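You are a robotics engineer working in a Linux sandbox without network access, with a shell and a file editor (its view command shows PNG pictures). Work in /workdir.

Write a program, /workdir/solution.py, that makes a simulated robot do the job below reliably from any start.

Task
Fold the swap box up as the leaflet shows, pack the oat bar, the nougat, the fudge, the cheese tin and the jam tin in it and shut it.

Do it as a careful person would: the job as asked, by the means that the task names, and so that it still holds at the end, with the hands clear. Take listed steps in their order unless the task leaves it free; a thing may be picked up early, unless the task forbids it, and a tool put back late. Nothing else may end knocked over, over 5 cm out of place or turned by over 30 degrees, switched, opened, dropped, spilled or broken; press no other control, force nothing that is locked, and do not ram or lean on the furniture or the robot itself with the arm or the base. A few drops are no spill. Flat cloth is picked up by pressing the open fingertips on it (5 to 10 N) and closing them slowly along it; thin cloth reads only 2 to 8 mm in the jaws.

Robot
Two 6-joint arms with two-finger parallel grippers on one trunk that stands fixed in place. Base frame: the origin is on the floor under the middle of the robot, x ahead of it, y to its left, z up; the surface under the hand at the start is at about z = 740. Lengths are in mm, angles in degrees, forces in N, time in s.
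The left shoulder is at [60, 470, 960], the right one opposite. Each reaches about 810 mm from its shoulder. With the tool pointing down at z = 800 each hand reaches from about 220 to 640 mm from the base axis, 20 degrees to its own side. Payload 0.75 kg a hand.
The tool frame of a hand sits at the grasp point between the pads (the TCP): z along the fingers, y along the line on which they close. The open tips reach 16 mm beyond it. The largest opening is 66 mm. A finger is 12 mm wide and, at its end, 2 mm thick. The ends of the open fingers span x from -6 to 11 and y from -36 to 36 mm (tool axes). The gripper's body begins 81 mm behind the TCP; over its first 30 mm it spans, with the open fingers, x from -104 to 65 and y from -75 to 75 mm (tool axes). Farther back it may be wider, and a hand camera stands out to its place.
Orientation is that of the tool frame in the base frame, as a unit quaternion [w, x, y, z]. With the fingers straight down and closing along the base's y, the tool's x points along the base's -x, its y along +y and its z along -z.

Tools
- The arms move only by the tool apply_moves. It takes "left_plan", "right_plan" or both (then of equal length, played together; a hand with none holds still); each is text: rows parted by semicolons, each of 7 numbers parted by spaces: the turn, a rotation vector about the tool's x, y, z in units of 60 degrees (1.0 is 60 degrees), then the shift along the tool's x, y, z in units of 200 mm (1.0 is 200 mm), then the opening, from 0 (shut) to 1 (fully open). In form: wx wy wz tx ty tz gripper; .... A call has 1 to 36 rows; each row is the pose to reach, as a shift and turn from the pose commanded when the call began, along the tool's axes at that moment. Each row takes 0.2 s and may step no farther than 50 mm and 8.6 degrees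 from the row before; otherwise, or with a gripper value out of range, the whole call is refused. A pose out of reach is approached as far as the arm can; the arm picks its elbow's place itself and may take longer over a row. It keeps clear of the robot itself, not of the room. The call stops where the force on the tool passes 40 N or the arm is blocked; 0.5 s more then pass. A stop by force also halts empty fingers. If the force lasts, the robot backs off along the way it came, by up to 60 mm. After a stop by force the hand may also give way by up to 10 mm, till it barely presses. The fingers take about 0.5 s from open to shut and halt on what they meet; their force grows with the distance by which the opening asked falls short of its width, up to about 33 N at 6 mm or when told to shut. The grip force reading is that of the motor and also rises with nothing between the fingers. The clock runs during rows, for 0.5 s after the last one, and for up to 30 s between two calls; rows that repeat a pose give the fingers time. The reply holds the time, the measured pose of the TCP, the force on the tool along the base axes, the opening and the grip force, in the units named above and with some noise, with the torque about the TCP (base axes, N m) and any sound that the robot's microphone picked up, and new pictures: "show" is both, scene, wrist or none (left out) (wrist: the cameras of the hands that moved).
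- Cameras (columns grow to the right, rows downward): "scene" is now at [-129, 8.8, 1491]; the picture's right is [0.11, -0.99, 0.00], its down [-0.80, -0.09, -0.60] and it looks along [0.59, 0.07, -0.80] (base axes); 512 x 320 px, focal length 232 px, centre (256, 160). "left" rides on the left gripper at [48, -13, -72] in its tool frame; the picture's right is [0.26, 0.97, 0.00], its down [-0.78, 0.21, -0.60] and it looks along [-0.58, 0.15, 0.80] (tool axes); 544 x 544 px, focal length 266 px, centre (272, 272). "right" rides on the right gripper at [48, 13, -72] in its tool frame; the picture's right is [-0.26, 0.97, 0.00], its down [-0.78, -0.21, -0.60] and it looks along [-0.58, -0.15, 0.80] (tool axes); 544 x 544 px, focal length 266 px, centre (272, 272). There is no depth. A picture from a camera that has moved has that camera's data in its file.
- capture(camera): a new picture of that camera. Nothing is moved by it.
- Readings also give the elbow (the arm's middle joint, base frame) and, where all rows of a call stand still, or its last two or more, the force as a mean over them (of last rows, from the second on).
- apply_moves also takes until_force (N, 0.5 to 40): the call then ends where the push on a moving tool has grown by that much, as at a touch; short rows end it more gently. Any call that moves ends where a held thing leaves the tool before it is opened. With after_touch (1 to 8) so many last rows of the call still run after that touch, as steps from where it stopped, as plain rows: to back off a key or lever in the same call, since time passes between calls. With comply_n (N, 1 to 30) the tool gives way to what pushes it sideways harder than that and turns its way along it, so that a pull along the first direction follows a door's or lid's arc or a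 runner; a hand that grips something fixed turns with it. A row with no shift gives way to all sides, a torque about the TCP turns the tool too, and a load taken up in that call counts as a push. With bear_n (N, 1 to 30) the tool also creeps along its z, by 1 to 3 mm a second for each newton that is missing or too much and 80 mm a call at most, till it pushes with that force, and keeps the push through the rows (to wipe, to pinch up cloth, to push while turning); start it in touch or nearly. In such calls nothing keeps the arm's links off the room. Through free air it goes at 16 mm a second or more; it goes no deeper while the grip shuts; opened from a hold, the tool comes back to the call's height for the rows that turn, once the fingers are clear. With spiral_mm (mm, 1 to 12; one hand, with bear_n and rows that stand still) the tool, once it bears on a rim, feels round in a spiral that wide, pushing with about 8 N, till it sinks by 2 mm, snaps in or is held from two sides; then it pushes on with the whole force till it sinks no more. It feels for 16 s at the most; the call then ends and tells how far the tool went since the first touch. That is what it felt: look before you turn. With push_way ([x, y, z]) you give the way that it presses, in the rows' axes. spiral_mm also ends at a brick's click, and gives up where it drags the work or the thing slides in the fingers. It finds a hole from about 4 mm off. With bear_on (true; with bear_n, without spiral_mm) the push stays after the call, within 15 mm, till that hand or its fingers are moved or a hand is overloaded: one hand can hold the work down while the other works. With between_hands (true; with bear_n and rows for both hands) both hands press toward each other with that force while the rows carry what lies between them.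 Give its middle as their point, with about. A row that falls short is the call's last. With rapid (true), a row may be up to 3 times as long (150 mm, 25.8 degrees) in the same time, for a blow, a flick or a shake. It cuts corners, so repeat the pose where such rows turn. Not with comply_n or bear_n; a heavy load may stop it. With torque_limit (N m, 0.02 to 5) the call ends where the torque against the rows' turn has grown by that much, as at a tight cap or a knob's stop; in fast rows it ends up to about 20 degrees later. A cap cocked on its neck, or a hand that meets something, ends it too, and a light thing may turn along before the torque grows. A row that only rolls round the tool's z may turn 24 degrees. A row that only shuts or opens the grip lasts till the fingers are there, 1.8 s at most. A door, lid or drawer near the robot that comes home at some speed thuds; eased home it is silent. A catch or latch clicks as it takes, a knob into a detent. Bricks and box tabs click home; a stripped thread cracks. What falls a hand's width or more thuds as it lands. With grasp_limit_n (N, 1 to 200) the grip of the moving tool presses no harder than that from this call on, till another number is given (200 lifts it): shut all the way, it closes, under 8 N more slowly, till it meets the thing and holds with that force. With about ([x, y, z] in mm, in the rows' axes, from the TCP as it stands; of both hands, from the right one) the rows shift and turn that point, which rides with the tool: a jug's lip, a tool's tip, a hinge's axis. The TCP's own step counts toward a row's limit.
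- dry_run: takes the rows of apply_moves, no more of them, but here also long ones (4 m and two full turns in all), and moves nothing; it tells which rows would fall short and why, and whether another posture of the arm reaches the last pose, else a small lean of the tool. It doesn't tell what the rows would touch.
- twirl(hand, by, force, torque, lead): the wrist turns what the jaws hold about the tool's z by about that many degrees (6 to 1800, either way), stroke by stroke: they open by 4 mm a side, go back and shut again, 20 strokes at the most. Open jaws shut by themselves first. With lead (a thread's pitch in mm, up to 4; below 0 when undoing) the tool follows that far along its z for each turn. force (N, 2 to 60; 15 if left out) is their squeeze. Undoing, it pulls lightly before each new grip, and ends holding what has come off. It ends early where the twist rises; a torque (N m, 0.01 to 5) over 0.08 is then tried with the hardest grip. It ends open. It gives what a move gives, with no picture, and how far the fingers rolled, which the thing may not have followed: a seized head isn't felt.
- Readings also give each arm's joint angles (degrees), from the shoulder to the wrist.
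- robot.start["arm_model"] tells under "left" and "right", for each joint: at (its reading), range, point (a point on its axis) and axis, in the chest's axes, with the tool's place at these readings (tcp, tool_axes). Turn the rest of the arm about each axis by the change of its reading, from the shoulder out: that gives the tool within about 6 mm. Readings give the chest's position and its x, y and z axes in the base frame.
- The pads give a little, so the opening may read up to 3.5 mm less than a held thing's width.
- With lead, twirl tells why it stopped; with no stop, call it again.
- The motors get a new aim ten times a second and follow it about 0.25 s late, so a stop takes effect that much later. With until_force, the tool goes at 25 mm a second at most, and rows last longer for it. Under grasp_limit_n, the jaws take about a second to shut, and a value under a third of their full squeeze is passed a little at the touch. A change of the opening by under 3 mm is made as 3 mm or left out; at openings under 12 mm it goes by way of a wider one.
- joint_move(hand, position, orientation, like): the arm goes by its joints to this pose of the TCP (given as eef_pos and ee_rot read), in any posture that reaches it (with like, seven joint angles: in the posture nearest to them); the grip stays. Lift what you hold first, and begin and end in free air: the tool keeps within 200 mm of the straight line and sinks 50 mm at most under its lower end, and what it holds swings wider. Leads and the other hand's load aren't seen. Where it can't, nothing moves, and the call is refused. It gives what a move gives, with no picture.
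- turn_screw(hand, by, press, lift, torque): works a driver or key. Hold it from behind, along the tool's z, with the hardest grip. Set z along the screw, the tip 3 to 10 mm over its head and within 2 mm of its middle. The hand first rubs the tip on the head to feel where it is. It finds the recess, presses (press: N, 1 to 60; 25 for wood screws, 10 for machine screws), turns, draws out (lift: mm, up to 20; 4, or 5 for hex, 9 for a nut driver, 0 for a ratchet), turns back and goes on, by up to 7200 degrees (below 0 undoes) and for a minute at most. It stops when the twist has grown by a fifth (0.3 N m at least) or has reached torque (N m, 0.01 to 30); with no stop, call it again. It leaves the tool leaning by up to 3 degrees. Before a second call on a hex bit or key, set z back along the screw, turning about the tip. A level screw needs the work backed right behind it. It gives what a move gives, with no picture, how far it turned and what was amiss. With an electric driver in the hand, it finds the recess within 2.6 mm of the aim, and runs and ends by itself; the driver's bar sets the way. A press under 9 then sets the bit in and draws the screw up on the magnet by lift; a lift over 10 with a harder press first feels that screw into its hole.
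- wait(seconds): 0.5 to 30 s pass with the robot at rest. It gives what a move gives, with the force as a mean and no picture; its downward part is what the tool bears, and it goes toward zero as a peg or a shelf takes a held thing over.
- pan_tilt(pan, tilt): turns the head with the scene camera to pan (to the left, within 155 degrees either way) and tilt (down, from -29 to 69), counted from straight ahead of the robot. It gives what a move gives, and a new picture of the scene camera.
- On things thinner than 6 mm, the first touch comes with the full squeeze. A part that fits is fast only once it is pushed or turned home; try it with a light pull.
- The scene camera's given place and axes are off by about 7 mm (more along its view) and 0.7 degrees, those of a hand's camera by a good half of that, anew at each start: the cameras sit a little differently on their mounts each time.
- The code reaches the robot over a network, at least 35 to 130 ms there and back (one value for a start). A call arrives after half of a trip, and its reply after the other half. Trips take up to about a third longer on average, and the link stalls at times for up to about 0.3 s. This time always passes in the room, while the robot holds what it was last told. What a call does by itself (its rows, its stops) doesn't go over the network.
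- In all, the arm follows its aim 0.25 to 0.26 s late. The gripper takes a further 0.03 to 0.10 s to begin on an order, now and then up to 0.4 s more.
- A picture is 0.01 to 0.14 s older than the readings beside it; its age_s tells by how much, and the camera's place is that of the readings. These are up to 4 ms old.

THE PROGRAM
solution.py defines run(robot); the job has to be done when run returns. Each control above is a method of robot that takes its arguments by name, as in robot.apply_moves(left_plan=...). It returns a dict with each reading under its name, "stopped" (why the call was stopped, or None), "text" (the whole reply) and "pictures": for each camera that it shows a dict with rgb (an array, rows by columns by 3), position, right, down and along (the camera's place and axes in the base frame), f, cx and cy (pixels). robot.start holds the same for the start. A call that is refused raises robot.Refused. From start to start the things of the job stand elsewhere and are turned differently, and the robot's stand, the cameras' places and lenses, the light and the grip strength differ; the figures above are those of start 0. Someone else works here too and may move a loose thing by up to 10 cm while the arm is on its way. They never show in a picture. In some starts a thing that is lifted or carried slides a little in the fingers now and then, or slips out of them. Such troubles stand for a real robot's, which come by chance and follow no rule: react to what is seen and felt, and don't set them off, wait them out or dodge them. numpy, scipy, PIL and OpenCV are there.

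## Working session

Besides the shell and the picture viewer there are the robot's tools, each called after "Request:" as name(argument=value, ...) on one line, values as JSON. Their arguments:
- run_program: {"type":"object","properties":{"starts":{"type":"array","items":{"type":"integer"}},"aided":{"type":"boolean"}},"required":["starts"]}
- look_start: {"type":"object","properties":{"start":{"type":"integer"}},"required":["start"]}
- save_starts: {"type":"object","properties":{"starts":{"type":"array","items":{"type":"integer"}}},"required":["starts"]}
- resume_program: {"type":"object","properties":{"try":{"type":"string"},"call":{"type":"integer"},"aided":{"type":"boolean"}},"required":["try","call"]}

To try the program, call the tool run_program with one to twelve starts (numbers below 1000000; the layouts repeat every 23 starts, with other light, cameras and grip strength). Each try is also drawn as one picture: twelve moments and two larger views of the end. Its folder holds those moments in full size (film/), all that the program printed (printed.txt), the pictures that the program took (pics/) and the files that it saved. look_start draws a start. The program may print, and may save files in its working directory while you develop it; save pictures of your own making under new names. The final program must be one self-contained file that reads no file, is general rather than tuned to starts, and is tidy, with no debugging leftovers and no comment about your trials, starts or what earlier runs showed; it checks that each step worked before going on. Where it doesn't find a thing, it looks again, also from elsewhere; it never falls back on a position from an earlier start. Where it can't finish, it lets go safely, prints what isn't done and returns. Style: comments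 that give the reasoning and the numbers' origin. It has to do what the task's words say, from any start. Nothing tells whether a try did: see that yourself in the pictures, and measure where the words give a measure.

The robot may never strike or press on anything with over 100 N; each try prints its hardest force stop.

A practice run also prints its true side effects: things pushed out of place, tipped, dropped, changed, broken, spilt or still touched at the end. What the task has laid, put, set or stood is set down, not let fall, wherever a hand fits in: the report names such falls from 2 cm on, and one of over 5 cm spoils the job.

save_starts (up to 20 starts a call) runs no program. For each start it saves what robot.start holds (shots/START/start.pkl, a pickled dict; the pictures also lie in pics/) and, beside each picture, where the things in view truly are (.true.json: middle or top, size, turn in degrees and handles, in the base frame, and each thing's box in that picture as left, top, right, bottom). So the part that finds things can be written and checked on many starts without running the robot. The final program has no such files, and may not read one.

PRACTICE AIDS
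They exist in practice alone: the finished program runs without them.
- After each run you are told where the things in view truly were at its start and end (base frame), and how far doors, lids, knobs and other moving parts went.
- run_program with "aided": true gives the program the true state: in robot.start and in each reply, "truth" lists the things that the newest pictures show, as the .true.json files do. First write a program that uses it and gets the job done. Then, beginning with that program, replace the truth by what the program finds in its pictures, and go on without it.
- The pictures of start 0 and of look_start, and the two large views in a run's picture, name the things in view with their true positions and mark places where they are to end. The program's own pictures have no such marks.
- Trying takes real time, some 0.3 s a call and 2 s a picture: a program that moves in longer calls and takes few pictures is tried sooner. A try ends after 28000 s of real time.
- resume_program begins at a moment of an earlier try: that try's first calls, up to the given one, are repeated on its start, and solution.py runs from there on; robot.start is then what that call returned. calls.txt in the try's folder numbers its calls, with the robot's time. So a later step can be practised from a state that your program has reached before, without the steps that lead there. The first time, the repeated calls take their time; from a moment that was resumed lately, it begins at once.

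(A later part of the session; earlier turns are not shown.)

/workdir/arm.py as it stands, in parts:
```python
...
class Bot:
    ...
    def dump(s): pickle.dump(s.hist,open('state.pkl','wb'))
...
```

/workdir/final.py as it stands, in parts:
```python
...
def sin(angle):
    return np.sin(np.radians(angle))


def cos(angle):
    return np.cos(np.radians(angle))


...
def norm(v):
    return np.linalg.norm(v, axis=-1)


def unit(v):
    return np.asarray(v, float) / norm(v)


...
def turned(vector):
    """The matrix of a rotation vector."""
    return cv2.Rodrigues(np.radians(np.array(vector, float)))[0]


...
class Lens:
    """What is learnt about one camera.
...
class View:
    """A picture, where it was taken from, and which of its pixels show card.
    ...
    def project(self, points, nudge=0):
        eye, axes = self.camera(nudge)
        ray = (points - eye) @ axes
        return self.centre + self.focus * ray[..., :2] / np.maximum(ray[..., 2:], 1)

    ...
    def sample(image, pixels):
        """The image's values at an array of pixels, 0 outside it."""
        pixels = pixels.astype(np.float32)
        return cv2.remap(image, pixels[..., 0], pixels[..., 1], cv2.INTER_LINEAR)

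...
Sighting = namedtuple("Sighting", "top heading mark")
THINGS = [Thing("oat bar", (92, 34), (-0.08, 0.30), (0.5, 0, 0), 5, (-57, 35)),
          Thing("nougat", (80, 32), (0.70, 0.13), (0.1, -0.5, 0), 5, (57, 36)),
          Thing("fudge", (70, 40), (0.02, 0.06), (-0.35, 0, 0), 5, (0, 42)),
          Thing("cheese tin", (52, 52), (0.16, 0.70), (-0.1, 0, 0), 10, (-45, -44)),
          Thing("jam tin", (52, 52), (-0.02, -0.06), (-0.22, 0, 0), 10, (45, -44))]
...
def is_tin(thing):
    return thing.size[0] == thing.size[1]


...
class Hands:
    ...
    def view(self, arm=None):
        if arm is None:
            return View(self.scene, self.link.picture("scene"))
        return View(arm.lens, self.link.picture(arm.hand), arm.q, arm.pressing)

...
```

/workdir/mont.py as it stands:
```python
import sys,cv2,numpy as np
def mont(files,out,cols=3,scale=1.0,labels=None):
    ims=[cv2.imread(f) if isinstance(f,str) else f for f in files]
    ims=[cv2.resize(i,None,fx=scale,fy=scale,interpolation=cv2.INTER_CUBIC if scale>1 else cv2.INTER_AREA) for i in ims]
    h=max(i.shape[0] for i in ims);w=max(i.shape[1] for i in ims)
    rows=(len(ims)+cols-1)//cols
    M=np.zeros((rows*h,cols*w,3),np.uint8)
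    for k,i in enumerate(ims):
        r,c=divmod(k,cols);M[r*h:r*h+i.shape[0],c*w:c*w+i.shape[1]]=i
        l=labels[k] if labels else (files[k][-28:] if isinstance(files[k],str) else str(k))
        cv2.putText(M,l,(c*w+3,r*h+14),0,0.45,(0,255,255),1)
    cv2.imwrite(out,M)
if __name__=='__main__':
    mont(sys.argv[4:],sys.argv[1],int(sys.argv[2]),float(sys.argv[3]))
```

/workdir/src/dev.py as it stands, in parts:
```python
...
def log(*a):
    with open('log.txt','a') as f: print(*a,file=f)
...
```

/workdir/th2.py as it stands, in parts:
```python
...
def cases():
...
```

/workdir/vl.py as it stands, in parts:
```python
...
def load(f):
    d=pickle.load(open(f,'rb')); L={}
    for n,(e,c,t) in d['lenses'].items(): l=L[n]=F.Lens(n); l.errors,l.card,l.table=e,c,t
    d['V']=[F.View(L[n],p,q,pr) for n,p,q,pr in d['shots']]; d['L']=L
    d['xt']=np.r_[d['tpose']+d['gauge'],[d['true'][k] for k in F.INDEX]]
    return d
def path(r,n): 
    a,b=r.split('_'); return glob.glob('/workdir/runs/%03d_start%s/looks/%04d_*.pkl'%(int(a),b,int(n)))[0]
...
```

```bash
cd /workdir && cat tv.py | head -20; python3 tv.py 85_23:0619=fudge 85_23:0604=fudge 85_23:0620=fudge 85_24:$(ls runs/085_start24/looks | grep thing | sed -n 10p | cut -c1-4)=fudge 2>&1 | tail -3; ls runs/085_start34/film
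```

```text
import sys,pickle,numpy as np,cv2,th,final as F
from final import *
from mont import mont
C={c[0][1:]:c for c in pickle.load(open('/tmp/cases.pkl','rb'))}; ims=[]
for a in sys.argv[1:]:
    k,name=a.split('='); f,(n,p,q,pr),L,mid,half,vis=C[k]; l=Lens(n); l.errors,l.card,l.table=L; v=View(l,p,q,pr)
    wide=name.endswith('!'); t=[t for t in THINGS if t.name.startswith(name.strip('!'))][0]
    s=sight(v,t,mid,(130,130) if half[0]<140 else half) if wide else sight(v,t,vis[t.name][0][0],(24,24))
    px=v.project(s.top+top_outline(t,s.heading)[0]); im=p['rgb'][:,:,::-1].copy(); c=px.mean(0); r=max(50,np.abs(px-c).max()*1.5); z=150/r
    im=cv2.warpAffine(im,np.array([[z,0,150-c[0]*z],[0,z,150-c[1]*z]]),(300,300),flags=cv2.INTER_CUBIC)
    for q in px: cv2.circle(im,tuple(np.round((q-c)*z+150).astype(int).tolist()),1,(255,0,255),-1)
    ims.append(im)
mont(ims,'/tmp/m.png',5,1,sys.argv[1:])
    k,name=a.split('='); f,(n,p,q,pr),L,mid,half,vis=C[k]; l=Lens(n); l.errors,l.card,l.table=L; v=View(l,p,q,pr)
                                                     ~^^^
KeyError: '85_23:0619'
00_0s.png
01_140s.png
02_430s.png
03_670s.png
04_868s.png
05_1036s.png
06_1257s.png
07_1440s.png
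08_1501s.png
09_1557s.png
10_1612s.png
11_1658s.png
```

```bash
cd /workdir && cat th2.py | head -40; sed -n 1,25p th.py; python3 - <<'E'
import vl,cv2,numpy as np
from mont import mont
ims=[]
for r,n in (('85_23',619),('85_23',604),('85_23',620)):
    d=vl.load(vl.path(r,n)); v=d['V'][-1]; c=v.project(np.r_[d['things']['fudge']['centre'][:2]+d['gauge'][:2],757]); im=d['shots'][-1][1]['rgb'][:,:,::-1].copy()
    r_=110 if n!=604 else 70; z=250/r_
    ims.append(cv2.warpAffine(im,np.array([[z,0,250-c[0]*z],[0,z,250-c[1]*z]]),(500,500),flags=cv2.INTER_CUBIC))
mont(ims,'/tmp/m.png',3,1,['a','b','c'])
E
```

```text
"""benchmark of sight(): true marks and best false marks"""
import sys,pickle,os,numpy as np,final as F,th,cv2
from final import *
from multiprocessing import Pool
def cases():
    seen=set(); C=[]
    for f,d,v in th.records():
        key=(f.split(':')[0],*np.round(v.eye/25).astype(int),*np.round(np.array([t['centre'][:2] for t in d['things'].values()]).ravel()/10))
        if key in seen: continue
        seen.add(key); vis={}
        for name,t_ in th.TH.items():
            t=th.truth(d,name)
            if t is None: vis[name]=None; continue
            pts=t[0]+top_outline(t_,t[1])[0]; px=v.project(pts)
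            hid=~(np.abs(px-272)<268).all(1)|(hits(panel_frames(d['box']),v.eye,pts).min(0)<.99)
            for k in(-1,1):
                c=np.array([[0,k*33,16],[0,k*33,-70],[22,k*50,-60],[-25,k*50,-60],[-25,k*33,-45],[25,k*33,-45],[6,k*35,16],[-6,k*35,16]],float); p,R=forward('right',v.q+v.lens.errors[:6])
                hull=cv2.convexHull(v.project(p+v.lens.errors[6:9]+c@R.T).astype(np.float32)); hid|=np.array([cv2.pointPolygonTest(hull,tuple(map(float,q)),False)>0 for q in px])
            vis[name]=(t,hid.mean(),np.abs(Box(d['box']).local(t[0])[:2]).max()<95,norm(v.eye-t[0]))
        C.append((f,d['shots'][-1],d['lenses']['right'],d['middle'],d['half'],vis))
    return C
def one(c):
    f,(n,p,q,pr),L,mid,half,vis=c; l=Lens(n); l.errors,l.card,l.table=L; v=View(l,p,q,pr); o=[]
    for name,t in th.TH.items():
        s=F.sight(v,t,mid,(130,130) if half[0]<140 else half); x=vis[name]; hit=x is not None and norm((s.top-x[0][0])[:2])<25
        if not hit: o.append(('F',name,f,s.mark,s.top))
        if x and x[1]<.06 and x[0][2]<5 and x[3]<450:
            s=F.sight(v,t,x[0][0]+[5,-7,0],(24,24)); o.append(('T',name,f,s.mark,x[2],norm((s.top-x[0][0])[:2]),0 if is_tin(t) else abs((s.heading-x[0][1]+90)%180-90),x[3]))
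    return o
if __name__=='__main__':
    if not os.path.exists('/tmp/cases.pkl') or 'new' in sys.argv: pickle.dump(cases(),open('/tmp/cases.pkl','wb'))
    C=pickle.load(open('/tmp/cases.pkl','rb')); R=[x for o in Pool(2).map(one,C) for x in o]; print(len(C),'views')
    for name in th.TH:
        for inbox in(0,1):
            T=sorted((r for r in R if r[:2]==('T',name) and r[4]==inbox),key=lambda r:r[3])
            if T: print(name,'box'*inbox,len(T),'med %.2f'%np.median([r[3] for r in T]),'low',' '.join(f'{r[2][1:]}={r[3]:.2f}' for r in T[:3]),'| err',np.percentile([r[5] for r in T],(50,100)).round(1),np.max([r[6] for r in T]).round())
        Fs=sorted((r for r in R if r[:2]==('F',name)),key=lambda r:-r[3]); print('    false',' '.join(f'{r[2][1:]}={r[3]:.2f}@{r[4][0]:.0f},{r[4][1]:.0f}' for r in Fs[:4]))
import vl,glob,pickle,numpy as np,final as F
from final import *
TH={t.name:t for t in THINGS}
def records(runs='08[1-9]'):
    for f in sorted(glob.glob(f'runs/{runs}_start*/looks/*thing.pkl')):
        d=pickle.load(open(f,'rb'))
        if not d['shots']: continue
        n,p,q,pr=d['shots'][-1]; l=F.Lens(n); l.errors,l.card,l.table=d['lenses'][n]
        yield f[5:].replace('_start','_').replace('/looks/',':').replace('_thing.pkl',''),d,F.View(l,p,q,pr)
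def truth(d,name):
    t=d['things'].get(name)
    if t is None: return None
    return np.r_[np.array(t['centre'][:2])+d['gauge'][:2],t['centre'][2]+9],t['yaw']+d['gauge'][2],t.get('tilt',0)
if __name__=='__main__':
    S={}
    for f,d,v in records():
        for name,th in TH.items():
            t=truth(d,name)
            if t is None or t[2]>5: continue
            pts,nr=top_outline(th,t[1]); px=v.project(t[0]+pts)
            if not(np.abs(px-272)<268).all() or norm(v.eye-t[0])>480: continue
            s=sight(v,th,t[0],(4,4)); pts,nr=top_outline(th,s.heading)
            if norm(s.top-t[0])>6 or (not is_tin(th) and abs((s.heading-t[1]+90)%180-90)>5): continue
            tone=np.dstack([v.light,v.hue-v.lens.table]).astype(np.float32)
            i=v.sample(tone,v.project(s.top+pts-2*nr)[None])[0]; o=v.sample(tone,v.project(s.top+pts+2*nr)[None])[0]
```

View /tmp/m.png

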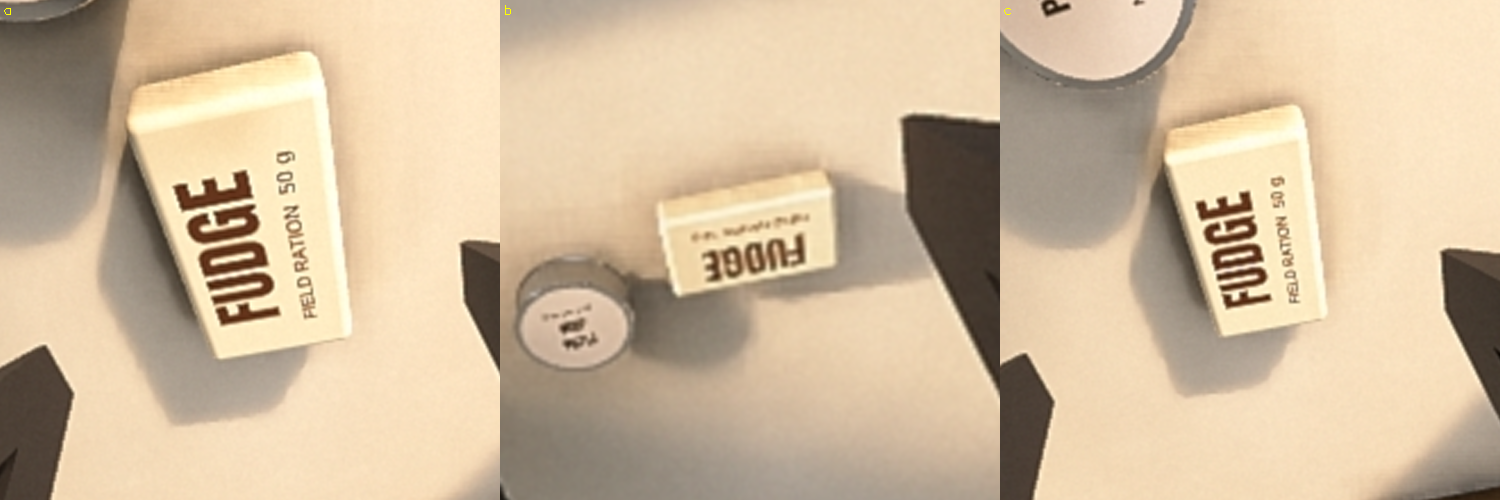

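```bash
cd /workdir && export OMP_NUM_THREADS=1; sed -i "s/def records(runs='08\[1-9\]')/def records(runs='0[89][0-9]')/" th.py; time python3 th2.py new
```

```text
549 views
oat bar  91 med 0.89 low 85_23:0574=0.72 82_7:0061=0.74 85_27:0519=0.81 | err [2.2 6.3] 2.0
oat bar box 87 med 0.79 low 82_9:0109=0.38 82_7:0197=0.39 82_7:0151=0.39 | err [1.  6.3] 5.0
    false 85_30:0549=0.50@279,51 84_13:0567=0.32@277,56 84_14:0562=0.31@203,-447 82_9:0094=0.30@629,-478
nougat  128 med 0.90 low 84_6:0536=0.67 82_6:0051=0.67 84_6:0551=0.67 | err [2.2 7.8] 2.0
nougat box 79 med 0.93 low 84_17:0617=0.48 84_16:0598=0.59 81_11:0515=0.62 | err [1. 4.] 2.0
    false 83_1:0574=0.61@446,-535 85_23:0610=0.56@386,-524 83_8:0577=0.52@514,-531 83_8:0604=0.50@508,-531
fudge  136 med 0.80 low 85_23:0614=0.22 85_23:0610=0.32 85_23:0606=0.36 | err [ 2.2 19. ] 87.0
fudge box 63 med 0.98 low 83_8:0595=0.68 84_1:0625=0.74 83_1:0565=0.75 | err [1.4 3.6] 2.0
    false 83_10:0527=0.56@464,-242 82_10:0078=0.55@464,-244 84_10:0504=0.54@218,-373 82_10:0051=0.53@219,-374
cheese tin  136 med 0.96 low 84_10:0550=0.31 83_10:0599=0.61 83_10:0557=0.64 | err [2.  5.1] 0
cheese tin box 56 med 0.86 low 85_30:0577=0.65 83_9:0606=0.65 81_3:0578=0.66 | err [1.4 3.2] 0
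    false 81_11:0550=0.25@364,-487 83_1:0539=0.24@275,82 83_1:0565=0.24@324,104 81_3:0495=0.23@416,-486
jam tin  168 med 0.87 low 85_32:0546=0.65 82_8:0070=0.65 84_6:0536=0.66 | err [2.  5.1] 0
jam tin box 28 med 0.87 low 84_1:0642=0.62 85_24:0593=0.80 84_19:0698=0.81 | err [1.  3.6] 0
    false 84_13:0588=0.47@454,-305 85_25:0580=0.46@251,-331 85_35:0599=0.44@445,-347 85_25:0534=0.43@550,-284
real	8m56.095s
user	14m42.259s
sys	1m52.554s
```

```bash
cd /workdir && export OMP_NUM_THREADS=1; cat > tm.py <<'E'
"""average rectified tops -> /tmp/tops.pkl"""
import pickle,numpy as np,cv2,final as F
from final import *
from mont import mont
C=pickle.load(open('/tmp/cases.pkl','rb')); P=.5; out={}
def rect(v,im,top,head,half,P):
    x,y=np.meshgrid(*(np.arange(-h,h+.01,P) for h in half)); pts=top+np.stack([x,-y,0*x],-1)@turned(Z*head).T
    return v.sample(im,v.project(pts))
L={t.name:[] for t in THINGS}
for f,(n,p,q,pr),Ls,mid,half,vis in C:
    names=[k for k,x in vis.items() if x and x[1]==0 and x[0][2]<3 and x[3]<200 and not x[2] and len(L[k])<30]
    if not names: continue
    l=Lens(n); l.errors,l.card,l.table=Ls; v=View(l,p,q,pr); im=np.log(p['rgb'].astype(np.float32)+4); tone=np.dstack([im.mean(2),im[...,:2]-im[...,1:]-l.table]).astype(np.float32)
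    for k in names:
        t=[t for t in THINGS if t.name==k][0]; L[k].append(rect(v,tone,vis[k][0][0],vis[k][0][1],np.array(t.size)/2+10,P))
ims=[]
for t in THINGS:
    A=L[t.name]; ref=A[0]; m=24
    for it in range(3):
        B=[]
        for a in A:
            best=max(((cv2.minMaxLoc(cv2.matchTemplate(r:=cv2.warpAffine(a,cv2.getRotationMatrix2D((a.shape[1]/2,a.shape[0]/2),k,1),a.shape[1::-1]),ref[m:-m,m:-m],cv2.TM_CCOEFF_NORMED)),r,k) for k in np.arange(-4,4.1,1)),key=lambda z:z[0][1])
            (_,s,_,(x,y)),r,k=best; B.append((s,x-m,y-m,k,r))
        mx,my=np.median([b[1] for b in B]),np.median([b[2] for b in B])
        ref=np.mean([cv2.warpAffine(r,np.float32([[1,0,mx-x],[0,1,my-y]]),r.shape[1::-1]) for s,x,y,k,r in B],0).astype(np.float32)
    print(t.name,len(A),np.round(np.percentile([b[0] for b in B],(0,10,50)),2),np.median([b[3] for b in B])); out[t.name]=ref
    l=ref[...,0]-np.percentile(ref[...,0],90); g=l-(ref[...,1]-ref[...,2])/3; ims.append(cv2.resize(np.clip(220*np.exp(np.dstack([g-ref[...,2],g,g+ref[...,1]])),0,255).astype(np.uint8),None,fx=2,fy=2))
pickle.dump(out,open('/tmp/tops.pkl','wb'))
H=max(i.shape[0] for i in ims); cv2.imwrite('/tmp/m.png',np.hstack([cv2.copyMakeBorder(i,0,H-i.shape[0],0,4,0) for i in ims]))
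E
time python3 tm.py
```

```text
oat bar 30 [0.8  0.88 0.93] -1.0
nougat 30 [0.92 0.93 0.96] 0.0
fudge 30 [0.86 0.94 0.97] 0.0
cheese tin 30 [0.48 0.53 0.9 ] -1.0
jam tin 30 [0.5  0.68 0.89] -1.0
real	0m18.773s
user	0m15.793s
sys	0m0.614s
```

View /tmp/m.png

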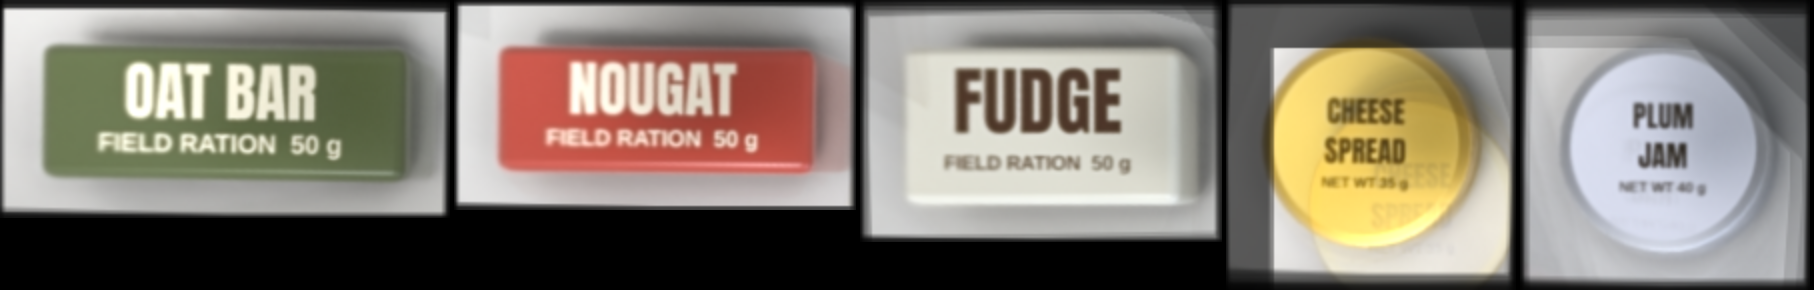

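```bash
cd /workdir && export OMP_NUM_THREADS=1; cat > sn.py <<'E'
from final import *
import final as F
cv2.setNumThreads(1)
LINES={"oat bar":[(48,14,5,.62),(61,5,-8,.42)],"nougat":[(42,13.5,5,.65),(53,5,-7,.42)],"fudge":[(42,16.5,6.3,.68),(47,4,-9,.3)],
 "cheese tin":[(19.5,6.5,7.8,.62),(20,6.5,-2.2,.62),(21.5,3,-10.5,.35)],"jam tin":[(15,6.5,7.8,.62),(12,6.5,-2.2,.55),(21.5,3,-10.5,.35)]}
O=dict(blur=1.2,hp=10,floor=.03,rim=0,margin=3,clip=.5,tinm=4)
def sight(view,thing,middle,half):
    hue,ink=np.array(thing.hue),np.array(thing.ink)
    whole=np.dstack([view.light,view.hue-view.lens.table]).astype(np.float32)
    length,width=np.array(thing.size)/2; bright=np.percentile(view.light,90)
    heading=0
    for pitch,swing,turn in((2,180,7.5),(1,6,1.5)):
        reach=int(length/pitch+4)
        def mesh(half): return np.meshgrid(*(np.arange(-h,h+1)*pitch for h in half))
        x,y=mesh(np.array(half)//pitch+reach); places=middle+np.dstack([x,y,0*x])
        px=view.project(places); scale=norm(view.eye-middle)/view.focus
        tone=view.sample(cv2.GaussianBlur(whole,(0,0),O['blur']/scale),px)
        off=(tone[...,1:]-hue)@np.c_[unit(hue),unit(hue)[::-1]*[1,-1]]
        like=np.exp(-.5*norm(off/(.05+np.array([.45,.12])*norm(hue)))**2)*(tone[...,0]>(bright-1.3 if ink[0]<0 else 0))
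        f=(tone@unit(ink)).astype(np.float32)
        if O['hp']: f=np.tanh((f-cv2.GaussianBlur(f,(0,0),O['hp']/pitch))/O['clip'])*O['clip']
        x,y=mesh((reach,reach)); best=[]
        def mean(im,k): return cv2.filter2D(im.astype(np.float32),-1,(k/np.abs(k).sum()).astype(np.float32))[reach:-reach,reach:-reach]
        for h in heading+np.arange(-swing,swing,turn):
            a,b=x*cos(h)+y*sin(h),y*cos(h)-x*sin(h)
            m=O['margin']; inside=(np.hypot(a,b)<width-O['tinm']) if is_tin(thing) else (np.abs(a)<length-m-2)&(np.abs(b)<width-m+1)
            soft=lambda d:np.clip(.5+d/4,0,1)
            t=sum(d*soft(l/2-np.abs(a))*soft(hh/2-np.abs(b-c)) for l,hh,c,d in LINES[thing.name])
            plain=inside&(t==0)
            if is_tin(thing): t=t+O['rim']*soft(np.hypot(a,b)-23)
            if O['hp']: t=t-cv2.GaussianBlur(t,(0,0),O['hp']/pitch)
            t=(t-t[inside].mean())*inside; t/=t[inside].std()
            marks=mean(f,t)*np.abs(t).sum()/inside.sum()/np.sqrt(mean(f*f,inside)-mean(f,inside)**2+O['floor']**2)*np.clip(mean(like,plain)/.6,0,1)
            best.append(Sighting(places[reach:-reach,reach:-reach].reshape(-1,3)[marks.argmax()],h,marks.max()))
        middle,heading,mark=max(best,key=lambda s:s.mark); half=(4,4)
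    return Sighting(middle,heading,mark)
E
cat > th3.py <<'E'
import sys,pickle,numpy as np,final as F,th,th2,sn,time
from multiprocessing import Pool
F.sight=sn.sight
step=int(sys.argv[1]); names=sys.argv[2].split(',')
for a in sys.argv[3:]: k,v=a.split('='); sn.O[k]=float(v)
th.TH={k:v for k,v in th.TH.items() if any(k.startswith(n) for n in names)}
C=pickle.load(open('/tmp/cases.pkl','rb')); C=[c for i,c in enumerate(C) if i%step==0 or '85_23' in c[0]]; t0=time.time()
R=[x for o in Pool(2).map(th2.one,C) for x in o]; print(len(C),'views',round(time.time()-t0),'s')
for name in th.TH:
    for inbox in(0,1):
        T=sorted((r for r in R if r[:2]==('T',name) and r[4]==inbox),key=lambda r:r[3])
        if T: print(name,'box'*inbox,len(T),'med %.2f'%np.median([r[3] for r in T]),'p10 %.2f'%np.percentile([r[3] for r in T],10),'low',' '.join(f'{r[2][1:]}={r[3]:.2f}' for r in T[:3]),'| err',np.percentile([r[5] for r in T],(50,100)).round(1),np.max([r[6] for r in T]).round())
    Fs=sorted((r for r in R if r[:2]==('F',name)),key=lambda r:-r[3]); print('    false',' '.join(f'{r[2][1:]}={r[3]:.2f}@{r[4][0]:.0f},{r[4][1]:.0f}' for r in Fs[:4]))
E
python3 th3.py 5 oat,nou,fud,che,jam
```

```text
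123 views 161 s
oat bar  20 med 0.86 p10 0.82 low 83_10:0514=0.76 82_4:0068=0.81 85_27:0519=0.83 | err [1.4 2.8] 1.0
oat bar box 20 med 0.76 p10 0.64 low 84_14:0559=0.61 84_15:0598=0.64 84_1:0586=0.64 | err [1.4 4. ] 1.0
    false 84_1:0616=0.53@192,-379 84_10:0550=0.46@179,-319 82_9:0094=0.46@679,-494 81_3:0521=0.44@242,-392
nougat  26 med 0.92 p10 0.85 low 85_29:0549=0.80 82_6:0059=0.81 84_13:0542=0.84 | err [2.  3.6] 3.0
nougat box 20 med 0.95 p10 0.88 low 84_16:0598=0.83 83_8:0595=0.86 85_23:0608=0.88 | err [2.  2.2] 2.0
    false 85_23:0610=0.60@430,-626 83_8:0577=0.58@507,-521 84_7:0510=0.37@424,-289 85_32:0578=0.35@512,-492
fudge  36 med 0.87 p10 0.63 low 85_23:0614=0.53 85_23:0684=0.59 85_23:0610=0.62 | err [ 2.2 11. ] 4.0
fudge box 13 med 0.88 p10 0.86 low 85_27:0578=0.84 84_18:0623=0.85 83_9:0593=0.86 | err [1.4 4.1] 3.0
    false 82_4:0166=0.81@472,-257 84_12:0601=0.77@388,-195 83_9:0538=0.77@363,-200 82_4:0068=0.76@366,-154
cheese tin  32 med 0.89 p10 0.80 low 84_10:0550=0.39 83_10:0599=0.49 84_6:0582=0.79 | err [1.4 4. ] 0
cheese tin box 16 med 0.85 p10 0.81 low 84_18:0623=0.80 85_30:0577=0.81 85_32:0607=0.81 | err [1.4 3.2] 0
    false 82_6:0059=0.39@314,-338 82_0:0091=0.33@347,102 84_18:0587=0.31@379,-293 85_30:0517=0.31@276,135
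jam tin  40 med 0.87 p10 0.77 low 85_23:0612=0.42 85_23:0684=0.44 85_23:0610=0.53 | err [ 2.  28.9] 0
jam tin box 7 med 0.85 p10 0.79 low 84_14:0616=0.77 84_19:0698=0.81 84_16:0633=0.83 | err [1.  2.2] 0
    false 85_23:0634=0.57@502,-309 85_23:0616=0.57@502,-309 83_10:0514=0.55@283,-274 82_4:0068=0.55@425,-440
```

```bash
cd /workdir && wc -l src/*.py && cat build.sh
```

```text
   100 src/dev.py
   446 src/p1.py
   568 src/p2.py
   322 src/p3.py
   680 src/p4.py
  2116 total
#!/bin/bash
# build.sh dev|final
cd /workdir; cat src/p[1-4].py > final.py
if [ "$1" = final ]; then cp final.py solution.py; else (cat final.py; echo "import sys; sys.path.insert(0,'/workdir')"; cat src/dev.py) > solution.py; fi
```

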